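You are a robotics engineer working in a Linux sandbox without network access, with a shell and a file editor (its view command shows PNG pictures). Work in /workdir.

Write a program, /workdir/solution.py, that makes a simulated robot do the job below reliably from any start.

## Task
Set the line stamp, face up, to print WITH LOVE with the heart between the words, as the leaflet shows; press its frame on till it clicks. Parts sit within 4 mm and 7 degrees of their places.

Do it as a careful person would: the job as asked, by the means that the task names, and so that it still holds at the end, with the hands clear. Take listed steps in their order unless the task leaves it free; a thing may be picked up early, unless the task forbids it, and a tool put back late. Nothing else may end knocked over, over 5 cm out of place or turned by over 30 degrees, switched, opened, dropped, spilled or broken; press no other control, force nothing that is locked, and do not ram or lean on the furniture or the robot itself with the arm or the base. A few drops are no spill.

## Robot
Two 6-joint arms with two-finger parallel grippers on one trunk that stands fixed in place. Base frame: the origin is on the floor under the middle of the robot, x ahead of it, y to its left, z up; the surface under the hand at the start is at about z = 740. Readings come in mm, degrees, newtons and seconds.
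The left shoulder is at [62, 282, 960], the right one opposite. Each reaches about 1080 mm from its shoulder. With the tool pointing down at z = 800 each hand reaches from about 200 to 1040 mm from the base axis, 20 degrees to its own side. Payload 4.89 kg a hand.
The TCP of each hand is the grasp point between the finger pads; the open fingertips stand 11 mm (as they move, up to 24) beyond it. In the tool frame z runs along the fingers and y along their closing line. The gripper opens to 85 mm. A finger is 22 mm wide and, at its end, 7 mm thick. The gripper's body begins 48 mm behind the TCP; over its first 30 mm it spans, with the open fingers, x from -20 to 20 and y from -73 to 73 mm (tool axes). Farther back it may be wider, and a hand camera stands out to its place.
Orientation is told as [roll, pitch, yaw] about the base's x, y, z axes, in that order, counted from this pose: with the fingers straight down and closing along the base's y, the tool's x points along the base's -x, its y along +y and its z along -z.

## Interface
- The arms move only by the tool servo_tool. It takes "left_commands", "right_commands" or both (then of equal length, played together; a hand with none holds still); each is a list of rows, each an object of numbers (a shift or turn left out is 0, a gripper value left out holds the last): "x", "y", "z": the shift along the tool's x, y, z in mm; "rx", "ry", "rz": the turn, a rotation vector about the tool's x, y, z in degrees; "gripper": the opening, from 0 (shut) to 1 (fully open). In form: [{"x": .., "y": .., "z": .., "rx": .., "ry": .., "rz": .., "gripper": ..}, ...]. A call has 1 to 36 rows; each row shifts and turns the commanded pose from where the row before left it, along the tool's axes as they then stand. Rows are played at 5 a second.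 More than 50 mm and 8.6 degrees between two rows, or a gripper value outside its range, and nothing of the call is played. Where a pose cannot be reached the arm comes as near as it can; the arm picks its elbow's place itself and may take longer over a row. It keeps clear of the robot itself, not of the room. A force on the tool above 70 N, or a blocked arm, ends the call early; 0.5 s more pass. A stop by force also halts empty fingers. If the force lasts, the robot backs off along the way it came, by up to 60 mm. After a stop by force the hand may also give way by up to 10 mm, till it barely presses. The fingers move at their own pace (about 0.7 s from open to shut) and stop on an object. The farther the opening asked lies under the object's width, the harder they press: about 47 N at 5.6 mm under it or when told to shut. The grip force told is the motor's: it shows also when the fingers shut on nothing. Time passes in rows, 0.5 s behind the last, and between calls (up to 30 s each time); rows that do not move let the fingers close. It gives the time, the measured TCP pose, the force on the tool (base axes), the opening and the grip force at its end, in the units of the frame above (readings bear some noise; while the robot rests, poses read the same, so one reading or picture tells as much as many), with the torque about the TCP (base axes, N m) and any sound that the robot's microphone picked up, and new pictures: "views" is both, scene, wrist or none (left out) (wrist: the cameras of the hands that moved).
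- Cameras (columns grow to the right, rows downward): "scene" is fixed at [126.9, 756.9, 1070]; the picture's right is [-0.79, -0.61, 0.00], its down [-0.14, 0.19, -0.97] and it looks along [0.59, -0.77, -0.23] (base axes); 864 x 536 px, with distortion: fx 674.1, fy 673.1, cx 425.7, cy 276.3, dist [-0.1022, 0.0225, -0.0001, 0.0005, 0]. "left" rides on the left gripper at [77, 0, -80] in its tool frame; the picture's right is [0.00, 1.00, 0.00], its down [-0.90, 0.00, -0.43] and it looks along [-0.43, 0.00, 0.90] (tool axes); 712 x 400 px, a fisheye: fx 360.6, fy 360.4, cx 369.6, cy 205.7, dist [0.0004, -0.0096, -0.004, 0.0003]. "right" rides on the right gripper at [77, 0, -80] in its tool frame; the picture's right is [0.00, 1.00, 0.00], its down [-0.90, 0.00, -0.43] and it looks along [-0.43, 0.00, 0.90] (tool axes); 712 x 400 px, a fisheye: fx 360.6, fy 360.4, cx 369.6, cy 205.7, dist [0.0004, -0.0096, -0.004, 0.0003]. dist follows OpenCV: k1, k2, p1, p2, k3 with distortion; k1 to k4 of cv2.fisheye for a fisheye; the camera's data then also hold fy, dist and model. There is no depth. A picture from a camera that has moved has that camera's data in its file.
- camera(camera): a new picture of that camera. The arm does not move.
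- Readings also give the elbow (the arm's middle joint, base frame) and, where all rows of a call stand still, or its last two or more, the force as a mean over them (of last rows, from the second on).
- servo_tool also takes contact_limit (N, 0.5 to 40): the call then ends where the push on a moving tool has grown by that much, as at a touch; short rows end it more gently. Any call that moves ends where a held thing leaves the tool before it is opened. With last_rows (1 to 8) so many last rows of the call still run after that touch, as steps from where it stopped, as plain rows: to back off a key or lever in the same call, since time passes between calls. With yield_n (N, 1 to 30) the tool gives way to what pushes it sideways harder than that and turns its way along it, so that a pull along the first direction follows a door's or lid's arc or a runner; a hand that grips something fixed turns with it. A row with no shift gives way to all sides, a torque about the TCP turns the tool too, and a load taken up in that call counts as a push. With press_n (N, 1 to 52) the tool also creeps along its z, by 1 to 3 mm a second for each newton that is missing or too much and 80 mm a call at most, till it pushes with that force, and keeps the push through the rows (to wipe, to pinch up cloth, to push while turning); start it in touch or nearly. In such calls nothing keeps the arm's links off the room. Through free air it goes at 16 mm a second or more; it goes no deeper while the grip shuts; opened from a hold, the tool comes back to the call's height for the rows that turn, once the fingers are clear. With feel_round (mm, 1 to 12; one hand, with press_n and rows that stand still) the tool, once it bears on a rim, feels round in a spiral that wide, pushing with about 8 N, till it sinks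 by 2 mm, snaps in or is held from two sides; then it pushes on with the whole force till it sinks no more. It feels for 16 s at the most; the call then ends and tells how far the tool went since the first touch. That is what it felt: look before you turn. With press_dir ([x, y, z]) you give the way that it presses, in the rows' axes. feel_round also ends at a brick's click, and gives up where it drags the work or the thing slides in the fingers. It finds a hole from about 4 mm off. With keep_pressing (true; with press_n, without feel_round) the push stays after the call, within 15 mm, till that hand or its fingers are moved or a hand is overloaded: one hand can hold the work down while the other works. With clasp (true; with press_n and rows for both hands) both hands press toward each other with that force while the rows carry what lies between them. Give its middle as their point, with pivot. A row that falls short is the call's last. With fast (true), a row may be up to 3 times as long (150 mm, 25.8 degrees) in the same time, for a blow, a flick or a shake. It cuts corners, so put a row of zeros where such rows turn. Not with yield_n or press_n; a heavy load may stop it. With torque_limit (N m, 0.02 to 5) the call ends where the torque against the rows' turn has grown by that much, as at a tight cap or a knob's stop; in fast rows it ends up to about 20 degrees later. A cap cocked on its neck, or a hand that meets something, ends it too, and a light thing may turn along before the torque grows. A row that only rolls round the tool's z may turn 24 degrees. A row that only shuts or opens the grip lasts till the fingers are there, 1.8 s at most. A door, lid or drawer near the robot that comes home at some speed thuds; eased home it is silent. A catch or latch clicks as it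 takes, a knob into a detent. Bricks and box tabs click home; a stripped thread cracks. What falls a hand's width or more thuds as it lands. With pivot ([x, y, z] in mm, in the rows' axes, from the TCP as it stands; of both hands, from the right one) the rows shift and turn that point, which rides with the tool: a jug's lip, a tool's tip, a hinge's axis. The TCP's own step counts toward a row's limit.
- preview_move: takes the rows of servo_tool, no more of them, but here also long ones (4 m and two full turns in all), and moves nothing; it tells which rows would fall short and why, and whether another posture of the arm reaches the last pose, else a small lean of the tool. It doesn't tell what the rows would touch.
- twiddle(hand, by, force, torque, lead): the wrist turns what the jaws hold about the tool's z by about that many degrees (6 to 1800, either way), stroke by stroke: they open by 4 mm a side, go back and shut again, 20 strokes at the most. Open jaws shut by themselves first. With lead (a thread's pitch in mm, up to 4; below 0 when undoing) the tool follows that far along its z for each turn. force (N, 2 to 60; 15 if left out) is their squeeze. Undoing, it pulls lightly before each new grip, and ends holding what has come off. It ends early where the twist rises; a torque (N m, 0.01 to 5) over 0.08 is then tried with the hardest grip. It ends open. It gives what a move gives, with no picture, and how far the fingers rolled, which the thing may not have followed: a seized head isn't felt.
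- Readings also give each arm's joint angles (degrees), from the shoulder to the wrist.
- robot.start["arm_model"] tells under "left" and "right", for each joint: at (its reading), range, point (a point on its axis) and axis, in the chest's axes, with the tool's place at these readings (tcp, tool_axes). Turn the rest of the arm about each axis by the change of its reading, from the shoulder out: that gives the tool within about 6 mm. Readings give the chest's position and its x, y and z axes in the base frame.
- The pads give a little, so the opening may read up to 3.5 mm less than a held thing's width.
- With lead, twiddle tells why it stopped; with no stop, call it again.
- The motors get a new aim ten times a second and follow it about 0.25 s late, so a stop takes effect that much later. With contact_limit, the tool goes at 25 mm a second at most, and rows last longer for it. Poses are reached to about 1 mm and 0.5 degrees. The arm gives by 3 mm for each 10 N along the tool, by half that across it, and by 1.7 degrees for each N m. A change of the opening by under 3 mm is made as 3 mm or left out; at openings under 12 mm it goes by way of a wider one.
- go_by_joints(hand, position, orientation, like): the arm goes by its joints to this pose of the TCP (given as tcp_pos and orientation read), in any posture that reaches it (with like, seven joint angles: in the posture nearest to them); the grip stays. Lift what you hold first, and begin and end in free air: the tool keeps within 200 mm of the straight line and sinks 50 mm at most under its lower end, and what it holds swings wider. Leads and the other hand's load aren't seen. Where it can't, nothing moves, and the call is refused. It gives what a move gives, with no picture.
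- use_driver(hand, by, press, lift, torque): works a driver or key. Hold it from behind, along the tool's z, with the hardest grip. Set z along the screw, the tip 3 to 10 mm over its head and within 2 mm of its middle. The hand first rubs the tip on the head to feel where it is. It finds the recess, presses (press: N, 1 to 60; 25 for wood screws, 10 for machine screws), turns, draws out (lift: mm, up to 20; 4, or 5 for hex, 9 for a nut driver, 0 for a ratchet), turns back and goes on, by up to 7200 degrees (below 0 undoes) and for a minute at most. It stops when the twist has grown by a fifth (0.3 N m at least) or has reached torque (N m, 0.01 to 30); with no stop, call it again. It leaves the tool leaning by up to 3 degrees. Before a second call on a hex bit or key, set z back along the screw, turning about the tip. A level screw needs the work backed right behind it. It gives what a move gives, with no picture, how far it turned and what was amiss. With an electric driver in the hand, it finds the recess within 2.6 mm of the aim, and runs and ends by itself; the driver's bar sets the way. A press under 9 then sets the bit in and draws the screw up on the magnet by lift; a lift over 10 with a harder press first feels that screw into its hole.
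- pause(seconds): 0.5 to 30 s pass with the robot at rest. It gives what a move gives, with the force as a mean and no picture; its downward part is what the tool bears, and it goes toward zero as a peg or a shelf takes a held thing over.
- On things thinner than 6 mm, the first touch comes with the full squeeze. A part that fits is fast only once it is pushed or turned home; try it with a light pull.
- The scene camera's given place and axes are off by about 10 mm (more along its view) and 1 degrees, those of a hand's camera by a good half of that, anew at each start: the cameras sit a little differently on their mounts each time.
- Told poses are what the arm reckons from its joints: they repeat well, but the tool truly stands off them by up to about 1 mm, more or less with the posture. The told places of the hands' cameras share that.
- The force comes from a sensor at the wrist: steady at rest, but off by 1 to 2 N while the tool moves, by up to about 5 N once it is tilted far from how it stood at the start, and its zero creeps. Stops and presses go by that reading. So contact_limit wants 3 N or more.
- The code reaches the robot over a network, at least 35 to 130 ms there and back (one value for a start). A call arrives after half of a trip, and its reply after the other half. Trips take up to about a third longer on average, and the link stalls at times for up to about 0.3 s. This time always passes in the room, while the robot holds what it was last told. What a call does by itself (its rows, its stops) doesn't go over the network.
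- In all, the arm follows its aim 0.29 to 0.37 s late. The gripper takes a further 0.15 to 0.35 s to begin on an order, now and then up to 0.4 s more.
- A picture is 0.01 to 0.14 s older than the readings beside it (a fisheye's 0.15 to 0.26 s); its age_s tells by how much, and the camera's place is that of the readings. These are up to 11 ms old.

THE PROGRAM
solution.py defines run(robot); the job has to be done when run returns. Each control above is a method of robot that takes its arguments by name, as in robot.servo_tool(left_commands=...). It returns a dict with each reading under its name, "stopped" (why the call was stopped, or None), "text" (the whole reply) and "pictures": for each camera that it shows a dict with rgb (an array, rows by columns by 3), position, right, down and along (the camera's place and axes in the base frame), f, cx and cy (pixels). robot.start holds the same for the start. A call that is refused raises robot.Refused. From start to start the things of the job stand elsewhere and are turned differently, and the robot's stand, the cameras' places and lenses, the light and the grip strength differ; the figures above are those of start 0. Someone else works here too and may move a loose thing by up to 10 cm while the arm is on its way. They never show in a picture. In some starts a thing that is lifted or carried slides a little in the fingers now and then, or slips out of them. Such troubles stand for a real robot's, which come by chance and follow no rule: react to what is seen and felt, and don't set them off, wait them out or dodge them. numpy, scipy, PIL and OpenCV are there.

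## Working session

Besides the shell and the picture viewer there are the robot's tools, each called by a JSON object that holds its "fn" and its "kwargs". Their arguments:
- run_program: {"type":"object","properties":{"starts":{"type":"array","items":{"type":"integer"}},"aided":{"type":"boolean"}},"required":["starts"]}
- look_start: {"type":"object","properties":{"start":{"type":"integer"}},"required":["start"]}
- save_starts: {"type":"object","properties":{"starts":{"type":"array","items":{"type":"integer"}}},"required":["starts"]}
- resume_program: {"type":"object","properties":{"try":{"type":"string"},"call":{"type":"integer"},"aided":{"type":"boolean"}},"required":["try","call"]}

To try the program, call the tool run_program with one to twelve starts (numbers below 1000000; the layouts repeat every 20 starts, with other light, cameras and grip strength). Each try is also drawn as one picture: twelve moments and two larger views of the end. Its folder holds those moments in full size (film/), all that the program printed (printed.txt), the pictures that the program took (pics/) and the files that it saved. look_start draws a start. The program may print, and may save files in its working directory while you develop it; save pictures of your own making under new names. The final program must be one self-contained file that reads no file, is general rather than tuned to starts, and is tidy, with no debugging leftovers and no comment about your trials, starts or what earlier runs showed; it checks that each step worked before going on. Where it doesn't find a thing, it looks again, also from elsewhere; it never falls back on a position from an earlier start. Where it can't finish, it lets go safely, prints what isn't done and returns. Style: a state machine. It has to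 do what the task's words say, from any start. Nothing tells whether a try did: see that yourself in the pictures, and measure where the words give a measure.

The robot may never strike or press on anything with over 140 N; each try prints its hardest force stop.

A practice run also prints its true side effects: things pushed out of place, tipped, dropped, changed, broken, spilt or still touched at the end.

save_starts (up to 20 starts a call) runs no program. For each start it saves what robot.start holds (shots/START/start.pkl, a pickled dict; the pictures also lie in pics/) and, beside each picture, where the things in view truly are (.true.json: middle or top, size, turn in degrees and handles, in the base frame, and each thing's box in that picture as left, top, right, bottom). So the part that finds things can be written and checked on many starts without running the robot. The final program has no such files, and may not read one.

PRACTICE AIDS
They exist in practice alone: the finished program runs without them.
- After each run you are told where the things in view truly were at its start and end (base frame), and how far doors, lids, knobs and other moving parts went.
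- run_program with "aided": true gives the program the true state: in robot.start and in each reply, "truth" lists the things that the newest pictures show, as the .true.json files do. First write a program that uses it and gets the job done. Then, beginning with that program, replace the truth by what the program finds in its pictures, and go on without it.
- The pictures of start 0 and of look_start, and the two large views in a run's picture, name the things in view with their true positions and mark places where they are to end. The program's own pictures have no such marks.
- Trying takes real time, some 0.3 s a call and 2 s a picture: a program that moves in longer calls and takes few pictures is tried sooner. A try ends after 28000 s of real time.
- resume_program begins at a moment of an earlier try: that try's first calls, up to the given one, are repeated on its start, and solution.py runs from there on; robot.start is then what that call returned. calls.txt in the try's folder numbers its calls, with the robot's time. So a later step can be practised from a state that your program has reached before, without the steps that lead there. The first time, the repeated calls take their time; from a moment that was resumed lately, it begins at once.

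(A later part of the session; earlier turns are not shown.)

```bash
cd /workdir; cat src/a_base.py src/b_view.py
```

```text
"""Sets the line stamp to print WITH <heart> LOVE and presses its frame on.

The hand cameras find every part by fitting its known shape to the edges in
their pictures. A state machine (class Job) sets the blocks in the leaflet's
order, looks at the result of each step, and ends with the frame.

Lengths are in mm, angles in degrees, forces in N. Poses are 4 x 4 matrices.
"""
import contextlib
import functools
import itertools
from collections import Counter, namedtuple

import cv2
import numpy as np
from scipy.spatial.transform import Rotation

# ---------------------------------------------------------------------- poses

UP = np.array([0.0, 0.0, 1.0])


def shift(x=0.0, y=0.0, z=0.0):
    pose = np.eye(4)
    pose[:3, 3] = x, y, z
    return pose


def turn(x=0.0, y=0.0, z=0.0):
    """The pose of a rotation vector."""
    pose = np.eye(4)
    pose[:3, :3] = cv2.Rodrigues(np.radians([x, y, z]).astype(float))[0]
    return pose


def inverse(pose):
    result = np.eye(4)
    result[:3, :3] = pose[:3, :3].T
    result[:3, 3] = -pose[:3, :3].T @ pose[:3, 3]
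    return result


def apply(pose, points):
    return np.asarray(points, float) @ pose[:3, :3].T + pose[:3, 3]


def rotation_vector(pose):
    return Rotation.from_matrix(pose[:3, :3]).as_rotvec(degrees=True)


def norm(vectors):
    return np.linalg.norm(vectors, axis=-1)


def wrap(angle):
    return (angle + 180.0) % 360.0 - 180.0


def heading(vector):
    return np.degrees(np.arctan2(vector[1], vector[0]))


def between(a, b):
    """The angle between two vectors."""
    return np.degrees(np.arccos(np.clip(a @ b / (norm(a) * norm(b) + 1e-12), -1.0, 1.0)))


def slope(axis):
    return between(axis, UP)


def level(position, yaw):
    return shift(*position) @ turn(z=yaw)


def raised(pose, height):
    return shift(z=height) @ pose


def near(pose, other, distance, angle):
    step = inverse(pose) @ other
    return norm(step[:3, 3]) < distance and norm(rotation_vector(step)) < angle


# --------------------------------------------------------------------- shapes

TABLE = 740.0
MAT, BOARD, REST = np.array([580.0, 970.0]), np.array([220.0, 220.0]), np.array([220.0, 110.0])
PLATE_HEIGHT, RAIL_HEIGHT = 6.0, 13.0
LEAFLET_WIDTH, LEAFLET_LENGTH, LEAFLET_LEAN = 420.0, 300.0, 27.0

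# A block's origin is the middle of its underside; its glyph's top points to +y.
WIDTHS = {"W": 22, "I": 12, "T": 16, "H": 18, "heart": 20,
          "L": 14, "O": 19, "V": 17, "E": 15}
ORDER = list(WIDTHS)
SAME_WHEN_TURNED = {"I", "H", "O", "frame"}
FOOT_DEPTH, FOOT_HEIGHT = 25.0, 8.8
NECK_DEPTH, NECK_HEIGHT = 19.0, 22.2
BLOCK_HEIGHT = 23.8
GLYPH_HEIGHT, STROKE = 14.6, 2.6

# The mount's and the frame's origins are the middles of their undersides.
OUTSIDE = np.array([179.0, 46.0])
RIM = np.array([166.8, 32.9])
CHANNEL = np.array([155.2, 26.0])
FLOOR_HEIGHT, LEDGE_HEIGHT, RIM_HEIGHT = 15.0, 18.0, 24.0
SKIRT = np.array([167.6, 33.7])
WINDOW = np.array([155.9, 20.1])
SKIRT_HEIGHT, FRAME_HEIGHT = 6.0, 9.0

# Weights on the logarithms of red, green and blue that pick out a material.
WOOD = np.array([1.0, 0.0, -1.0])
RED = np.array([1.0, -1.0, 0.0])
TEAL = np.array([-1.0, 0.5, 0.5])
GREEN = np.array([-0.5, 1.0, -0.5])
BRIGHT = np.full(3, 1 / 3)


def box(length, depth, bottom, top):
    return [[-length / 2, -depth / 2, bottom], [length / 2, depth / 2, top]]


def ring(outer, inner, bottom, top):
    """Four boxes round a rectangular hole."""
    (a, b), (c, d) = outer / 2, inner / 2
    return [[[-a, d, bottom], [a, b, top]], [[-a, -b, bottom], [a, -d, top]],
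            [[c, -d, bottom], [a, d, top]], [[-a, -d, bottom], [-c, d, top]]]


def corners(boxes):
    return np.array([list(itertools.product(*np.transpose(b))) for b in boxes])


GLYPH_PIXELS, GLYPH_SPAN = 10, 32


def draw_glyph(name):
    """The mirrored glyph as a mask; its columns go with x, its rows with y."""
    ticks = (np.arange(GLYPH_SPAN * GLYPH_PIXELS) + 0.5) / GLYPH_PIXELS
    x, y = np.meshgrid(ticks - GLYPH_SPAN / 2, ticks - GLYPH_SPAN / 2)
    a, b, r = WIDTHS[name] / 2 - 2, GLYPH_HEIGHT / 2, STROKE / 2
    within = (abs(x) < a) & (abs(y) < b)
    top, bottom = y > b - STROKE, y < STROKE - b
    stem, spine, bar = abs(x) < r, x > a - STROKE, abs(y) < r

    def strokes(*path):
        mask = np.zeros(x.shape, bool)
        for (x0, y0), (x1, y1) in itertools.pairwise(path):
            dx, dy, px, py = x1 - x0, y1 - y0, abs(x) - x0, y - y0
            t = np.clip((px * dx + py * dy) / (dx * dx + dy * dy), 0, 1)
            mask |= np.hypot(px - t * dx, py - t * dy) < r
        return mask

    if name == "heart":
        t = np.linspace(0, 2 * np.pi, 100)
        curve = np.c_[a * np.sin(t) ** 3,
                      (13 * np.cos(t) - 5 * np.cos(2 * t) - 2 * np.cos(3 * t)
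                       - np.cos(4 * t) + 2.5) * b / 14.5]
        pixels = np.int32((curve + GLYPH_SPAN / 2) * GLYPH_PIXELS)
        return cv2.fillPoly(np.zeros(x.shape, np.uint8), [pixels], 1) > 0
    if name == "O":
        return ((np.hypot(x / a, y / b) < 1)
                & (np.hypot(x / (a - STROKE), y / (b - STROKE)) > 1))
    if name == "V":
        return strokes((a - r, b - r), (0, r - b))
    if name == "W":
        return strokes((a - r, b - r), ((a - r) / 2, r - b), (0, b / 2))
    return within & {"I": stem | top | bottom,
                     "T": stem | top,
                     "H": bar | (abs(x) > a - STROKE),
                     "L": spine | bottom,
                     "E": spine | top | bottom | (bar & (x > 1.5 - a))}[name]


class Shape:
    """A union of boxes, with points and directions along its edges."""

    def __init__(self, boxes, tint, spacing, glyph=None):
        self.boxes = np.array(boxes, float)
        self.tint = tint
        self.middle = (self.boxes[:, 0].min(0) + self.boxes[:, 1].max(0)) / 2
        self.corners = corners(self.boxes)
        self.points, self.tangents = self._edges(spacing)
        self.loops, self.outline, self.outward = self._outline(glyph, spacing)
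        self.hull = np.vstack([*self.corners, self.outline])

    def contains(self, points):
        points = points[:, None]
        return ((points > self.boxes[:, 0]) & (points < self.boxes[:, 1])).all(2).any(1)

    def _edges(self, spacing):
        rows = []
        for (low, high), axis in itertools.product(self.boxes, range(3)):
            count = max(1, round((high[axis] - low[axis]) / spacing))
            ticks = [(low[k], high[k]) for k in range(3)]
            ticks[axis] = np.linspace(low[axis], high[axis], 2 * count + 1)[1::2]
            points = np.array(list(itertools.product(*ticks)))
            u, tangent, v = np.roll(np.eye(3), 1 - axis, 0)
            filled = sum(self.contains(points + 0.05 * (i * u + j * v + 0.1 * tangent)) * 1
                         for i in (-1, 1) for j in (-1, 1))
            rows += [np.r_[point, tangent] for point in points[filled % 2 == 1]]
        rows = np.unique(np.round(rows, 3), axis=0)
        return rows[:, :3], rows[:, 3:]

    @staticmethod
    def _outline(glyph, spacing):
        """The glyph's polygons, points on its top edge and their outward normals."""
        if glyph is None:
            return [], np.zeros((0, 3)), np.zeros((0, 3))
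        contours, _ = cv2.findContours(np.uint8(glyph), cv2.RETR_LIST, cv2.CHAIN_APPROX_NONE)
        pixels = np.vstack([c[::round(0.7 * spacing * GLYPH_PIXELS), 0] for c in contours])
        down, right = np.gradient(cv2.GaussianBlur(np.float32(glyph), (0, 0), 3))
        at = pixels[:, 1], pixels[:, 0]
        outward = -np.c_[right[at], down[at], np.zeros(len(pixels))]
        outward /= norm(outward)[:, None] + 1e-9
        flat, *loops = ((p + 0.5) / GLYPH_PIXELS - GLYPH_SPAN / 2 for p in
                        [pixels, *(cv2.approxPolyDP(c, 2, True)[:, 0] for c in contours)])
        points = np.c_[flat, np.full(len(pixels), BLOCK_HEIGHT)]
        return loops, points + outward * 0.5 / GLYPH_PIXELS, outward


BLOCKS = {name: Shape([box(width, FOOT_DEPTH, 0.3, FOOT_HEIGHT),
                       box(width, NECK_DEPTH, FOOT_HEIGHT, NECK_HEIGHT)],
                      WOOD, 1.5, draw_glyph(name))
          for name, width in WIDTHS.items()}
MOUNT = Shape([box(*OUTSIDE, 0.8, FLOOR_HEIGHT)]
              + ring(OUTSIDE, CHANNEL, FLOOR_HEIGHT, LEDGE_HEIGHT)
              + ring(RIM, CHANNEL, LEDGE_HEIGHT, RIM_HEIGHT), WOOD, 2.5)
FRAME = Shape(ring(OUTSIDE, SKIRT, 0, SKIRT_HEIGHT)
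              + ring(OUTSIDE, WINDOW, SKIRT_HEIGHT, FRAME_HEIGHT), TEAL, 2.5)
SHAPES = {**BLOCKS, "frame": FRAME}

# Where the blocks stand in the mount when they are pushed up to its +x end.
SLOTS = {name: np.array([CHANNEL[0] / 2 - end + WIDTHS[name] / 2, 0, FLOOR_HEIGHT])
         for name, end in zip(ORDER, itertools.accumulate(WIDTHS.values()))}


def set_mount():
    """The mount with all its blocks, as one shape."""
    boxes = [MOUNT.boxes, *(BLOCKS[name].boxes + SLOTS[name] for name in ORDER)]
    shape = Shape(np.vstack(boxes), WOOD, 2.5)
    shape.outline = np.vstack([BLOCKS[name].outline + SLOTS[name] for name in ORDER])
    shape.outward = np.vstack([BLOCKS[name].outward for name in ORDER])
    return shape


SET_MOUNT = set_mount()

# The hand, in the tool's frame.
FULL_OPENING = 85.0
FINGER_WIDTH, FINGER_LENGTH, TIP_THICKNESS, FINGER_THICKNESS = 22.0, 37.5, 7.0, 13.0
FINGER_LINK = 57.2


def fingertip(opening):
    """How far the fingertips stand beyond the TCP: they swing on a link."""
    return 24.0 - FINGER_LINK + np.sqrt(FINGER_LINK ** 2 - (opening / 2 - 6.3) ** 2)


def finger_boxes(opening, thickness, margin=0.0):
    a, b, tip = FINGER_WIDTH / 2 + margin, opening / 2, fingertip(opening)
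    return [[[-a, low, tip - FINGER_LENGTH], [a, low + thickness, tip + margin]]
            for low in (b, -b - thickness)]


OPEN_FINGERS = Shape([[[-half, low, -26.0], [half, low + 6.8, tip]]
                      for low in (42.7, -49.5) for half, tip in ((10.5, 7.9), (8.0, 10.6))],
                     -0.6 * BRIGHT, 1.0)


# ---------------------------------------------------------------- edge fitting

Matches = namedtuple("Matches", "rows misses weights expected")
Fit = namedtuple("Fit", "pose score seen")

EDGE_FLOOR, EDGE_CLEAR = 0.012, 0.05
EDGE_NOISE = 1.0


def cast(eye, rays, bodies):
    """Depth, upward part of the face's normal and body index where rays first hit."""
    count = np.arange(len(rays))
    depth, up = np.full(len(rays), 1e6), np.zeros(len(rays))
    index = np.full(len(rays), -1)
    for number, (pose, boxes) in enumerate(bodies):
        local = rays @ pose[:3, :3]
        local[abs(local) < 1e-9] = 1e-9
        spans = (np.asarray(boxes) - apply(inverse(pose), eye)) / local[:, None, None]
        enter, leave = spans.min(2), spans.max(2).min(2)
        first = np.where((enter.max(2) < leave) & (leave > 0), enter.max(2), 1e6)
        best = first.argmin(1)
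        axis = enter[count, best].argmax(1)
        nearer = first[count, best] < depth
        depth[nearer] = first[count, best][nearer]
        up[nearer] = (-np.sign(local[count, axis]) * pose[2, axis])[nearer]
        index[nearer] = number
    return depth, up, index


class View:
    """A picture from a hand's fisheye camera, with where the hand stood."""

    def __init__(self, picture, hand):
        self.hand, self.tool, self.opening = hand, hand.pose.copy(), hand.opening
        self.focal = np.array([picture["f"], picture["fy"]])
        self.centre = np.array([picture["cx"], picture["cy"]])
        self.lens = np.r_[np.asarray(picture["dist"])[::-1], 1.0]
        self.image = cv2.GaussianBlur(np.float32(picture["rgb"]), (0, 0), 0.7)
        self.size = np.array(self.image.shape[1::-1])

    @property
    def camera(self):
        return self.tool @ self.hand.camera

    @property
    def eye(self):
        return self.camera[:3, 3]

    def project(self, points):
        local = apply(inverse(self.camera), points)
        radius = norm(local[..., :2]) + 1e-9
        angle = np.minimum(np.arctan2(radius, local[..., 2]), 1.5)
        scale = angle * np.polyval(self.lens, angle ** 2) / radius
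        return self.centre + self.focal * local[..., :2] * scale[..., None]

    def rays(self, pixels):
        flat = (pixels - self.centre) / self.focal
        angle = radius = norm(flat) + 1e-9
        for _ in range(4):
            angle = radius / np.polyval(self.lens, angle ** 2)
        local = np.concatenate([flat * (np.sin(angle) / radius)[..., None],
                                np.cos(angle)[..., None]], -1)
        return local @ self.camera[:3, :3].T

    def on_plane(self, pixels, height):
        rays = self.rays(np.asarray(pixels, float))
        return self.eye + rays * ((height - self.eye[2]) / np.minimum(rays[..., 2:], -1e-3))

    def inside(self, pixels, margin):
        return (((pixels > margin) & (pixels < self.size - 1 - margin)).all(-1)
                & (norm((pixels - self.centre) / self.focal) < 1.0))

    def sample(self, pixels, image=None):
        return cv2.remap(self.image if image is None else image, np.float32(pixels), None,
                         cv2.INTER_LINEAR, borderMode=cv2.BORDER_REPLICATE)

    def own_hand(self):
        """The hand as a body that hides things."""
        half, top = self.opening / 2, fingertip(self.opening) - FINGER_LENGTH
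        inner, outer = 0.8 * half + 1, half + 34
        links = [[[-20, inner, -95], [20, outer, top]], [[-20, -outer, -95], [20, -inner, top]]]
        return self.tool, finger_boxes(self.opening, FINGER_THICKNESS, 0.5) + links

    def shows(self, points, others=(), margin=4):
        offsets = np.atleast_2d(points) - self.eye
        depth, _, _ = cast(self.eye, offsets / norm(offsets)[:, None],
                           [self.own_hand(), *others])
        return (depth > norm(offsets)) & self.inside(self.project(np.atleast_2d(points)), margin)


def expected_edges(view, shape, pose, hiding):
    """The shape's visible edge points, and what the picture should do at each.

    Along an edge's normal, `brighter` is the sign of the change in brightness
    and `tinted` that of the change in `tint`; either is 0 where it is unknown.
    """
    eye = view.eye
    outline = shape.outline.copy()
    sight = apply(inverse(pose), eye) - outline
    outline[(sight * shape.outward).sum(1) > 0, 2] -= BLOCK_HEIGHT - NECK_HEIGHT - 0.1
    points = apply(pose, np.vstack([shape.points, outline]))
    tangents = np.vstack([shape.tangents, np.cross(shape.outward, [0, 0, 1])]) @ pose[:3, :3].T
    glyph = np.arange(len(points)) >= len(shape.points)
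    distance, pixels = norm(points - eye), view.project(points)
    along = view.project(points + 0.1 * tangents) - pixels
    extent = norm(along) * distance / (0.1 * view.focal[0])
    shrunk = shape.boxes + [[0.02], [-0.02]]
    depth, _, _ = cast(eye, (points - eye) / distance[:, None], [(pose, shrunk), *hiding])
    keep = (depth > distance - 0.8) & view.inside(pixels, 4) & (extent > 0.25)
    points, pixels, glyph, distance = points[keep], pixels[keep], glyph[keep], distance[keep]
    normals = along[keep][:, ::-1] * [1, -1] / norm(along[keep])[:, None]

    bodies = [(pose, shape.boxes), *hiding]
    (depth_a, up_a, body_a), (depth_b, up_b, body_b) = (
        cast(eye, view.rays(pixels + side * normals), bodies) for side in (-1.0, 1.0))
    tinted = (body_b == 0) * 1.0 - (body_a == 0)
    if shape.tint is WOOD:
        tinted[(body_a > 0) | (body_b > 0)] = 0
    brighter = np.where(abs(up_b - up_a) > 0.4, np.sign(up_b - up_a),
                        np.sign(depth_a - depth_b) * (abs(depth_a - depth_b) > 4))
    brighter[tinted != 0] = 0
    weights = extent[keep].clip(0, 1) * np.where((tinted != 0) | (brighter != 0), 1.0, 0.2)
    in_the_hands_shade = norm(points - view.tool[:3, 3]) < 30
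    brighter[in_the_hands_shade] = 0
    tinted[glyph], brighter[glyph], weights[glyph] = -1.0, 1.0, 1.0
    hidden = ((body_a > 0) & (depth_a < distance - 2)) | ((body_b > 0) & (depth_b < distance - 2))
    keep = ~hidden & ((body_a == 0) | (body_b == 0))
    if shape is OPEN_FINGERS:
        _, y, z = apply(inverse(pose), points).T
        keep &= (tinted != 0) & (z > -19) & ((abs(y) < 43) | (z > 7))
    tints = np.where(glyph[:, None], RED, shape.tint)
    return [a[keep] for a in (points, pixels, normals, brighter, tinted, tints, weights)]


def match_edges(view, shape, pose, reach, others=()):
    """Seeks each expected edge within `reach` pixels.

    The rows tell how an edge moves in the picture with a shift of the shape
    and with a turn about its middle.
    """
    hiding = [*others] if shape is OPEN_FINGERS else [view.own_hand(), *others]
    points, pixels, normals, brighter, tinted, tints, expected = expected_edges(
        view, shape, pose, hiding)
    if len(points) == 0:
        return Matches(np.zeros((0, 6)), *np.zeros((3, 0)))
    offsets = np.arange(-reach - 2.5, reach + 2.6, 0.5)
    line = pixels[:, None] + offsets[:, None] * normals[:, None]
    sideways = normals[:, None, ::-1] * [1, -1]
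    profile = sum(view.sample(line + side * sideways) for side in (-1.2, 0.0, 1.2)) / 3
    before, after = profile[:, :-8], profile[:, 8:]
    change = (profile[:, 5:-3] - profile[:, 3:-5]) / ((before + after).mean(2)[..., None] / 2 + 30)
    strength = np.where(brighter[:, None] != 0, brighter[:, None] * change.mean(2),
                        norm(change) / np.sqrt(3)).clip(0)
    tint = (np.log((after + 8) / (before + 8)) * tints[:, None]).sum(2) * tinted[:, None]
    merit = np.sqrt(strength) * np.where(tinted[:, None] != 0, (0.3 + tint / 0.25).clip(0.1, 1), 1)
    peaks = (strength[:, 1:-1] >= strength[:, :-2]) & (strength[:, 1:-1] > strength[:, 2:])
    offsets = offsets[5:-5]
    merit = merit[:, 1:-1] * peaks * np.exp(-0.8 * (offsets / reach) ** 2)
    count, best = np.arange(len(points)), merit.argmax(1)
    left, peak, right = (strength[count, best + k] for k in range(3))
    misses = offsets[best] + 0.25 * ((right - left) / (2 * peak - left - right + 1e-9)).clip(-1, 1)
    weights = ((peak - EDGE_FLOOR) / (EDGE_CLEAR - EDGE_FLOOR)).clip(0, 1) * peaks[count, best]
    weights *= np.where(tinted != 0, (0.5 + tint[count, best + 1] / 0.2).clip(0.1, 1), 1)
    slopes = np.stack([((view.project(points + 0.1 * axis) - pixels) * normals).sum(1) / 0.1
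                       for axis in np.eye(3)], 1)
    arms = points - apply(pose, shape.middle)
    rows = np.hstack([slopes, np.radians(np.cross(arms, slopes))])
    return Matches(rows, misses, weights * expected, expected)


def robust_solve(rows, misses, weights, softness, slack, drift):
    """The step that best explains the misses; `slack` holds it and `drift` near zero."""
    stiffness = 1.0 / np.asarray(slack, float) ** 2
    step = np.zeros(rows.shape[1])
    for _ in range(5):
        trust = weights / (1 + ((misses - rows @ step) / softness) ** 2) / EDGE_NOISE ** 2
        step = np.linalg.solve((rows.T * trust) @ rows + np.diag(stiffness),
                               (rows.T * trust) @ misses - stiffness * drift)
    return step


def nudged(shape, pose, step):
    """The pose shifted, and turned about the shape's middle, in the base's axes."""
    middle = apply(pose, shape.middle)
    return shift(*(middle + step[:3])) @ turn(*step[3:]) @ shift(*-middle) @ pose


def agreement(matches):
    """The share of the expected edges that the pictures show, and their number."""
    expected = sum(m.expected.sum() for m in matches)
    shown = sum((m.weights * np.exp(-(m.misses / 1.0) ** 2)).sum() for m in matches)
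    return shown / max(expected, 1.0), expected


# How far a fit may move a thing: along x, y, z and about x, y, z.
FLAT = (30, 30, 0.01, 0.01, 0.01, 30)
FREE = (30, 30, 4, 15, 15, 30)
NUDGED = (3, 3, 0.01, 0.01, 0.01, 0.3)
SEATED = (4, 0.5, 0.01, 0.01, 0.01, 1)
ON_MOUNT = (1, 1, 2, 0.5, 0.5, 0.5)
SLID = (0.01, 1, 4, 0.01, 0.01, 0.01)
SLID_OR_TILTED = (2, 1, 4, 0.01, 3, 1)


def fit(views, shape, pose, slack, reaches=(6, 4, 3, 2, 2), others=(), axes=np.eye(4)):
    """Refines a pose till the shape's edges lie on the pictures' edges.

    `slack` is given in the frame `axes`.
    """
    basis = np.kron(np.eye(2), axes[:3, :3])
    drift = np.zeros(6)
    for reach in reaches:
        matches = [match_edges(view, shape, pose, reach, others) for view in views]
        rows, misses, weights, _ = (np.concatenate(part) for part in zip(*matches))
        step = robust_solve(rows @ basis, misses, weights, reach / 3, slack, drift)
        drift += step
        pose = nudged(shape, pose, basis @ step)
    return Fit(pose, *agreement([match_edges(view, shape, pose, 2, others) for view in views]))


GOOD, FAIR, POOR = 0.55, 0.4, 0.3


def best_fit(views, shape, poses, slack, **options):
    """The first good fit from these rough poses, else the best one."""
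    best = None
    for pose in poses:
        found = fit(views, shape, pose, slack, **options)
        best = found if best is None or found.score > best.score else best
        if best.score > GOOD + 0.05:
            break
    return best


def abreast(pose):
    """Rough poses for a long part, whose parallel edges are easily mixed up."""
    return [pose @ shift(y=y) for y in (0, -3, 3)]


def centre_camera(views):
    """Shifts the camera's place on the hand till the open fingers fit roughly."""
    view = views[0]
    points, _, normals, _, tinted, _, _ = expected_edges(view, OPEN_FINGERS, view.tool, [])
    brightness = np.log(np.mean([v.image.mean(2) for v in views], axis=0) + 8)
    across, along = np.arange(-15, 16, 1.5), np.arange(-24, 25, 2.0)
    shifts = np.array(list(itertools.product(across, across, along)))
    pixels = view.project(points - (shifts @ view.camera[:3, :3].T)[:, None])
    contrast = view.sample(pixels - 3 * normals, brightness) - view.sample(pixels + 3 * normals, brightness)
    view.hand.camera = view.hand.camera @ shift(*shifts[(contrast.clip(-0.4, 0.4) @ tinted).argmax()])


def fit_camera(views, things, reaches):
    """Refines the camera's pose on the hand from its fingers and from flat things.

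    `things` holds pairs of a shape and its rough pose.
    """
    hand, poses = views[0].hand, [pose for _, pose in things]
    slack = np.r_[3, 3, 3, 0.7, 0.7, 0.7, np.tile(FLAT, len(things))]
    drift = np.zeros(len(slack))
    for reach in reaches:
        parts = []
        for view, number in itertools.product(views, range(-1, len(things))):
            shape, pose = (things[number][0], poses[number]) if number >= 0 else (OPEN_FINGERS, view.tool)
            found = match_edges(view, shape, pose, reach)
            moves, turns = found.rows[:, :3], found.rows[:, 3:]
            turns = turns + np.radians(np.cross(apply(pose, shape.middle) - view.eye, moves))
            rows = np.zeros((len(moves), len(slack)))
            rows[:, :6] = -np.hstack([moves @ view.camera[:3, :3], turns @ view.camera[:3, :3]])
            if number >= 0:
                rows[:, 6 * number + 6:][:, :6] = found.rows
            parts.append((rows, found.misses, found.weights))
        step = robust_solve(*map(np.concatenate, zip(*parts)), reach / 3, slack, drift)
        drift += step
        hand.camera = hand.camera @ shift(*step[:3]) @ turn(*step[3:6])
        poses = [nudged(shape, pose, move)
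                 for (shape, _), pose, move in zip(things, poses, step[6:].reshape(-1, 6))]
```

```bash
cd /workdir; cat src/c_find.py src/d_hand.py
```

```text
# -------------------------------------------------------------- the bench's map

CELL = 2.5
MAP_X, MAP_Y = np.arange(350, 1150, CELL), np.arange(-680, 680, CELL)


def ground(height):
    return np.dstack(np.meshgrid(MAP_X, MAP_Y, [height]))


def mat_colour(views):
    """The logarithm of the mat's colour, as the camera of these views shows it."""
    x, y = np.meshgrid(np.arange(560, 780, 5), np.arange(-380, 380, 5))
    points = np.c_[x.ravel(), y.ravel(), np.full(x.size, TABLE)]
    colours = np.log(8 + np.vstack([
        view.sample(view.project(points[None]))[0][view.shows(points)] for view in views]))
    greenness = colours @ GREEN
    return np.median(colours[abs(greenness - np.percentile(greenness, 70)) < 0.04], axis=0)


def top_view(views, height, others=()):
    """The views' colours on a level plane, as logarithms over the mat's colour; 0 if unseen."""
    points = ground(height)
    total, weight = np.zeros(points.shape), np.zeros(points.shape[:2])
    coarse = points[::3, ::3]
    for view in views:
        shown = view.shows(coarse.reshape(-1, 3), others).reshape(coarse.shape[:2])
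        shown = cv2.erode(np.float32(shown), np.ones((3, 3)))
        shown = cv2.resize(cv2.blur(shown, (3, 3)) * shown, weight.shape[::-1])
        trust = shown * ((view.eye[2] - height) / norm(points - view.eye)) ** 6
        colours = np.log(view.sample(view.project(points)) + 8) - view.hand.mat_colour
        total += colours * trust[..., None]
        weight += trust
    return total / (weight[..., None] + 1e-4)


def ramp(values, low, high):
    return np.float32(np.clip((values - low) / (high - low), 0, 1))


def covers(pose, size, points):
    """Which points lie over a level rectangle."""
    return (abs(apply(inverse(pose), points)[..., :2]) < np.asarray(size) / 2).all(-1)


def find_rectangle(feature, size, yaws, least, band=12.0, near_half=False):
    """The pose of the rectangle at whose edge the feature falls off most, or None."""
    reach = int((norm(size) / 2 + 2 * band) / CELL)
    ticks = np.arange(-reach, reach + 1) * CELL
    grid = np.dstack(np.meshgrid(ticks, ticks, [0.0]))
    best, pose = least, None
    for yaw in yaws:
        local = apply(turn(z=-yaw), grid)[..., :2]
        outside = (abs(local) - np.asarray(size) / 2).max(-1)
        used = (abs(outside) < band) & (local[..., 0] < (0 if near_half else np.inf))
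        inner, outer = used & (outside < 0), used & (outside >= 0)
        kernel = np.float32(inner / inner.sum() - outer / outer.sum())
        scores = cv2.filter2D(feature, -1, kernel, borderType=cv2.BORDER_CONSTANT)
        _, score, _, (column, row) = cv2.minMaxLoc(scores)
        if score > best:
            best, pose = score, level((MAP_X[column], MAP_Y[row], TABLE), yaw)
    return pose


def find_spots(colours, where):
    """Places of small warm patches, the clearest first."""
    warmth = ramp(colours @ WOOD, -0.2, 0.8)
    fine, wide = (cv2.GaussianBlur(warmth, (0, 0), radius / CELL) for radius in (6, 16))
    standing_out = (fine - wide) * where
    peaks = (standing_out == cv2.dilate(standing_out, np.ones((11, 11)))) & (standing_out > 0.07)
    return ground(TABLE + 15)[peaks][np.argsort(-standing_out[peaks])]


class Bench:
    """The furniture of the job, as poses; what is not found stays None."""

    def __init__(self, views):
        self.leaflet = self.board = self.rest = None
        colours = top_view(views, TABLE)
        green = ramp(colours @ GREEN, -0.13, -0.05) * (colours != 0).any(2)
        self.mat = find_rectangle(green, MAT, range(-6, 7), 0.4, 25, near_half=True)
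        if self.mat is None:
            return
        bare = (1 - green) * covers(self.mat, MAT - 16, ground(TABLE))
        paper = bare * ramp(colours @ BRIGHT, -0.5, -0.2)
        strip = find_rectangle(paper, (80, LEAFLET_WIDTH), range(-20, 21), 0.3, 15, near_half=True)
        if strip is None:
            return
        self.leaflet = strip @ shift(x=-40)
        colours = top_view(views, TABLE + PLATE_HEIGHT, self.screens())
        grey = ramp(colours @ GREEN, -0.05, -0.13) * ramp(colours @ WOOD, 0.35, 0.2) * self.on_mat()
        self.board = find_rectangle(grey, BOARD, range(0, 90, 2), 0.5)
        if self.board is not None:
            grey *= ~covers(self.board, BOARD + 10, ground(TABLE))
            self.rest = find_rectangle(grey, REST, range(0, 180, 2), 0.4)

    def on_mat(self):
        return covers(self.mat, MAT - 16, ground(TABLE))

    def screens(self):
        """The leaflet on its stand and the wall behind the mat, with room to spare."""
        half = LEAFLET_WIDTH / 2 + 8
        sheet = [[-6, -half, -3], [60, half, LEAFLET_LENGTH + 8]]
        stand = [[[0, -half, 0], [200, half, 4]], [[100, -half, 0], [200, half, 190]]]
        wall = [[MAT[0] / 2 - 10, -2000, 0], [2000, 2000, 2000]]
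        return [(self.leaflet @ turn(y=LEAFLET_LEAN), [sheet]), (self.leaflet, stand), (self.mat, [wall])]

    def bodies(self):
        """All that stays in place, and the space kept for the next tables' things."""
        neighbours = [[[-400, low, 0], [400, low + 600, 120]]
                      for low in (MAT[1] / 2 + 100, -MAT[1] / 2 - 700)]
        return self.screens() + [(self.mat, [box(MAT[0], 3000, -50, 0), *neighbours]),
                                 (self.board, [box(*BOARD, 0, PLATE_HEIGHT)]),
                                 (self.rest, [box(*REST, 0, RAIL_HEIGHT - 1)])]

    def height_at(self, point):
        plates = (self.board, BOARD), (self.rest, REST)
        return TABLE + PLATE_HEIGHT * any(covers(pose, size, point) for pose, size in plates)

    def find_long_part(self, views, shape):
        """The rough pose of the mount or the frame, or None."""
        colours = top_view(views, TABLE + 18, self.screens())
        feature = ramp(colours @ shape.tint, 0.15, 0.45) * self.on_mat()
        return find_rectangle(feature, OUTSIDE, range(0, 180, 3), 0.4)

    def find_blocks(self, views, mount):
        """Places that may hold a block."""
        fat_mount = mount, [box(*(OUTSIDE + 12), -10, RIM_HEIGHT + 4)]
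        return find_spots(top_view(views, TABLE + 15, self.screens() + [fat_mount]), self.on_mat())


def calibrate(views):
    """Finds how each camera truly sits on its hand; tells whether the views sufficed."""
    by_hand = [list(own) for _, own in itertools.groupby(views, lambda view: view.hand)]
    for own in by_hand:
        centre_camera(own)
        fit_camera(own, [], (4, 3, 2, 2))
        own[0].hand.mat_colour = mat_colour(own)
    bench, things = Bench(views), []
    for shape in (MOUNT, FRAME):
        rough = bench.find_long_part(views, shape) if bench.rest is not None else None
        if rough is None:
            return False
        rough = raised(rough, RAIL_HEIGHT * covers(bench.rest, REST, rough[:3, 3]))
        things.append((shape, best_fit(views, shape, abreast(rough), FLAT, others=bench.screens()).pose))
    for own in by_hand:
        fit_camera(own, things, (4, 3, 2, 2, 2))
    return True


# ------------------------------------------------------------- reading a block

Guess = namedtuple("Guess", "score name pose")

SKETCH_PIXELS, SKETCH_REACH, SEARCH_REACH = 1.5, 32, 52
UPRIGHT = [np.eye(4)]
LEANING = [turn(18 * np.cos(a), 18 * np.sin(a)) for a in np.radians(range(0, 360, 45))]
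ON_SIDE = [turn(y=90), turn(y=-90)]
ON_FRONT = [turn(x=102.5), turn(x=-102.5)]
UPSIDE_DOWN = [turn(x=180)]
ANY_WAY = UPRIGHT + LEANING + ON_SIDE + ON_FRONT + UPSIDE_DOWN


def resting(shape, attitude, place):
    """The pose with this attitude whose middle is over `place` and lowest corner as high."""
    middle = apply(attitude, shape.middle)
    lowest = apply(attitude, shape.hull)[:, 2].min()
    return shift(*(place - np.r_[middle[:2], lowest])) @ attitude


def sketch(shape, pose, eye):
    """Where a block is wood and where it is red, seen from `eye` along the z axis."""
    def pixels(points):
        points = apply(pose, points)
        flat = points[..., :2] * eye / (eye + points[..., 2:])
        return np.int32(16 * (SKETCH_REACH + SKETCH_PIXELS * flat))

    image = np.zeros((2 * SKETCH_REACH + 1,) * 2 + (2,), np.uint8)
    facing = pose[2, 2] < 0
    for layer in ("wood", "glyph") if facing else ("glyph", "wood"):
        if layer == "wood":
            for points in pixels(shape.corners):
                cv2.fillConvexPoly(image, cv2.convexHull(points), (255, 0), shift=4)
        else:
            for height in (NECK_HEIGHT, BLOCK_HEIGHT):
                loops = [pixels(np.c_[loop, np.full(len(loop), height)]) for loop in shape.loops]
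                cv2.fillPoly(image, loops, (255, 255), shift=4)
    return cv2.GaussianBlur(np.float32(image), (0, 0), 1.0)


def guess_blocks(view, world, spot, names, attitudes):
    """Rough poses of a block near `spot`, by how well their sketches match the view."""
    distance = norm(spot - view.eye)
    sight = (spot - view.eye) / distance
    axis = np.cross([0, 0, 1], sight) + [1e-6, 0, 0]
    screen = shift(*spot) @ turn(*axis / norm(axis) * slope(sight))
    ticks = np.arange(-SEARCH_REACH, SEARCH_REACH + 1) / SKETCH_PIXELS
    points = apply(screen, np.dstack(np.meshgrid(ticks, ticks, [0.0])))
    patch = view.sample(view.project(points))
    colours = np.log(patch + 8) - view.hand.mat_colour
    wood = ramp(colours @ WOOD, 0.1, 0.3) * ramp(colours @ GREEN, 0.0, -0.08)
    glaring = ramp(patch[..., 0], 230, 245)
    seen = np.dstack([np.maximum(wood, glaring), ramp(colours @ RED, 0.5, 0.8)])
    guesses = []
    for name, attitude, yaw in itertools.product(names, attitudes, range(0, 360, 15)):
        shape, turned = BLOCKS[name], turn(z=yaw) @ attitude
        centred = inverse(screen) @ shift(*spot) @ turned @ shift(*-shape.middle)
        scores = cv2.matchTemplate(seen, sketch(shape, centred, distance), cv2.TM_CCOEFF_NORMED)
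        _, score, _, (column, row) = cv2.minMaxLoc(scores)
        guesses.append((score, name, turned, points[row + SKETCH_REACH, column + SKETCH_REACH]))
    for score, name, turned, point in sorted(guesses, key=lambda guess: -guess[0]):
        pose = resting(BLOCKS[name], turned, np.r_[point[:2], world.height_at(point)])
        middle = apply(pose, BLOCKS[name].middle)
        on_sight = view.on_plane(view.project(point), middle[2])
        yield Guess(score, name, shift(*(on_sight - middle)) @ pose)


def fit_block(views, world, name, pose, others):
    """A loose block's pose; where it rests flat on a face, exactly so."""
    shape = BLOCKS[name]
    free = fit(views, shape, pose, FREE, others=others)
    middle = apply(free.pose, shape.middle)
    attitude = max(UPRIGHT + ON_SIDE + UPSIDE_DOWN, key=lambda a: a[2, :3] @ free.pose[2, :3])
    yaw = heading((free.pose @ inverse(attitude))[:3, 0])
    heights = {world.height_at(middle + step) for step in 6 * np.r_[np.eye(3), -np.eye(3)]}
    poses = [resting(shape, turn(z=yaw) @ attitude, np.r_[middle[:2], height]) for height in heights]
    flats = [fit(views, shape, pose, FLAT, others=others) for pose in poses if near(pose, free.pose, 6, 8)]
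    flat = max(flats, key=lambda found: found.score, default=free)
    return flat if flat.score > free.score - 0.15 else free


def read_block(views, world, spot, names, attitudes, others):
    """Names and poses that fit the block near `spot`, the best first."""
    results = []
    for view in views:
        tried = []
        for guess in guess_blocks(view, world, spot, names, attitudes):
            if len(tried) == 6 or guess.score < 0.45:
                break
            if not any(guess.name == other.name and near(guess.pose, other.pose, 20, 16) for other in tried):
                tried.append(guess)
                found = fit_block(views, world, guess.name, guess.pose, others)
                results.append(Guess(found.score, guess.name, found.pose))
    return sorted(results, key=lambda guess: -guess.score)


# ---------------------------------------------------------------------- hands

DOWN = turn(y=180)
ROW_SHIFT, ROW_TURN, ROWS_PER_CALL = 40.0, 8.0, 36
ROLL_LIMIT, STRETCH_MARGIN = 168.0, 10.0


def upright(position, yaw, lean=(0.0, 0.0)):
    """A tool pose: pointing down, turned by yaw, then leant about the base's x and y."""
    return shift(*position) @ turn(*lean) @ turn(z=yaw) @ DOWN


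def yaw_and_lean(tool):
    axis = np.cross([0, 0, -1], tool[:3, 2])
    lean = axis[:2] / (norm(axis) + 1e-9) * slope(-tool[:3, 2])
    return heading((turn(*-lean) @ tool @ DOWN)[:3, 0]), lean


def hand_spheres(opening):
    """Rows of x, y, z and radius that cover the hand and its wrist."""
    half, tip = opening / 2, fingertip(opening)
    side = [(x, half + y, tip - z, 0) for x in np.linspace(-11, 11, 5)
            for y, z in ((0, 0), (7, 0), (0, 8), (13, 6), (0, 16), (13, 16), (0, 26), (13, 26))]
    side += [(0, half + 8, tip - 40, 15), (0, half + 18, tip - 52, 16), (0, 53, -68, 21)]
    body = [(0, 0, -68, 26), (0, 0, -115, 42), (0, 0, -150, 42), (0, 0, -195, 46),
            (0, 0, -242, 58), (-38, 0, -98, 27), (55, 0, -106, 12), (78, 0, -94, 22)]
    return np.vstack([side, np.multiply(side, [1, -1, 1, 1]), body])


class Hand:
    """One arm: its readings, what it reaches, and its moves."""

    def __init__(self, robot, name):
        self.robot, self.name = robot, name
        self.side = 1 if name == "left" else -1
        self.snapped = False
        self.read(robot.start)
        self.camera = self._told_camera(robot.start["pictures"][name])
        self.mat_colour = None
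        self.rest = upright((430, 600 * self.side, 1020), 0)
        model = robot.start["arm_model"][name]
        base, shoulder, _, elbow, bend, wrist, flange = np.array(model["point"])
        across, forward, down = np.array(model["axis"])[[1, 5, 6]]
        self.base = base + robot.start["chest position"]
        self.offset = (wrist - base) @ across
        self.span = sum(norm(np.cross(link, across)) for link in (elbow - shoulder, bend - elbow))
        self.wrist_link = abs((flange - wrist) @ forward)
        self.hand_length = abs((wrist - model["tcp"]) @ down)

    def _told_camera(self, picture):
        axes = np.transpose([picture[key] for key in ("right", "down", "along")])
        camera = shift(*picture["position"])
        camera[:3, :3] = Rotation.from_matrix(axes).as_matrix()
        return inverse(self.pose) @ camera

    def read(self, reply):
        angles = reply[f"{self.name}_orientation"]
        self.pose = shift(*reply[f"{self.name}_tcp_pos"])
        self.pose[:3, :3] = Rotation.from_euler("xyz", angles, degrees=True).as_matrix()
        self.pose = self.pose @ DOWN
        self.opening = reply[f"{self.name}_opening"]
        self.squeeze = reply[f"{self.name}_grasp_force"]
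        self.snapped |= any(sound in str(reply.get("heard")) for sound in ("snap", "click"))

    def posture(self, tool):
        """The arm's heading, the last joint's roll and the wrist's bend for a tool pose."""
        wrist = tool[:3, 3] - self.hand_length * tool[:3, 2]
        arm = wrist - self.base
        swing = np.arctan2(arm[1], arm[0]) - np.arcsin(self.offset / max(norm(arm[:2]), 150))
        across = np.array([-np.sin(swing), np.cos(swing), 0.0])
        forward = np.cross(tool[:3, 2], across)
        forward /= norm(forward) + 1e-9
        roll = np.degrees(np.arctan2(-forward @ tool[:3, 1], -forward @ tool[:3, 0]))
        bend = wrist - self.wrist_link * forward - self.offset * across
        return np.degrees(swing), roll, bend

    def reaches(self, tool):
        _, roll, bend = self.posture(tool)
        return (abs(roll) < ROLL_LIMIT and slope(-tool[:3, 2]) < 62
                and 220 < norm(bend - self.base) < self.span - STRETCH_MARGIN)

    def spheres(self, tool, opening, load=None):
        """Centres and radii that cover the arm's end and the corners of its load."""
        local = hand_spheres(opening)
        if load is not None:
            local = np.vstack([local, np.c_[load, np.zeros(len(load))]])
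        bend = self.posture(tool)[2]
        wrist = tool[:3, 3] - self.hand_length * tool[:3, 2]
        return (np.vstack([apply(tool, local[:, :3]), bend, (bend + wrist) / 2]),
                np.r_[local[:, 3], 60, 65])

    def glide(self, start, goal, step=ROW_SHIFT):
        """Poses on a straight line, turning the way that the last joint allows."""
        (yaw, lean), (last_yaw, last_lean) = yaw_and_lean(start), yaw_and_lean(goal)
        by_joints = sum(self.posture(goal)[:2]) - sum(self.posture(start)[:2])
        spin = by_joints + wrap(last_yaw - yaw - by_joints)
        way = goal[:3, 3] - start[:3, 3]
        rows = max(norm(way) / step, (abs(spin) + norm(last_lean - lean)) / ROW_TURN)
        count = int(np.ceil(rows - 1e-6))
        return [upright(start[:3, 3] + t * way, yaw + t * spin, lean + t * (last_lean - lean))
                for t in np.arange(1, count + 1) / count]

    def follow(self, poses, opening=None, still=0, **limits):
        """Plays one row for each pose, then `still` rows; stops where a call is stopped."""
        rows = []
        for before, after in itertools.pairwise([self.pose, *poses]):
            step = inverse(before) @ after
            values = np.r_[step[:3, 3], rotation_vector(step)].tolist()
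            rows.append(dict(zip(("x", "y", "z", "rx", "ry", "rz"), values)))
        rows += [{} for _ in range(still if rows else max(still, 1))]
        if opening is not None:
            rows[0]["gripper"] = float(np.clip(opening / FULL_OPENING, 0, 1))
        for first in range(0, len(rows), ROWS_PER_CALL):
            commands = {f"{self.name}_commands": rows[first:first + ROWS_PER_CALL]}
            reply = self.robot.servo_tool(**commands, **limits)
            self.read(reply)
            if reply["stopped"]:
                break
        return reply

    def move(self, goal, step=ROW_SHIFT, **options):
        return self.follow(self.glide(self.pose, goal, step), **options)

    def grip(self, opening):
        return self.follow([], opening, still=4)

    def picture(self):
        """A picture taken once the arm has settled."""
        self.follow([], still=1)
        return View(self.robot.camera(camera=self.name)["pictures"][self.name], self)
```

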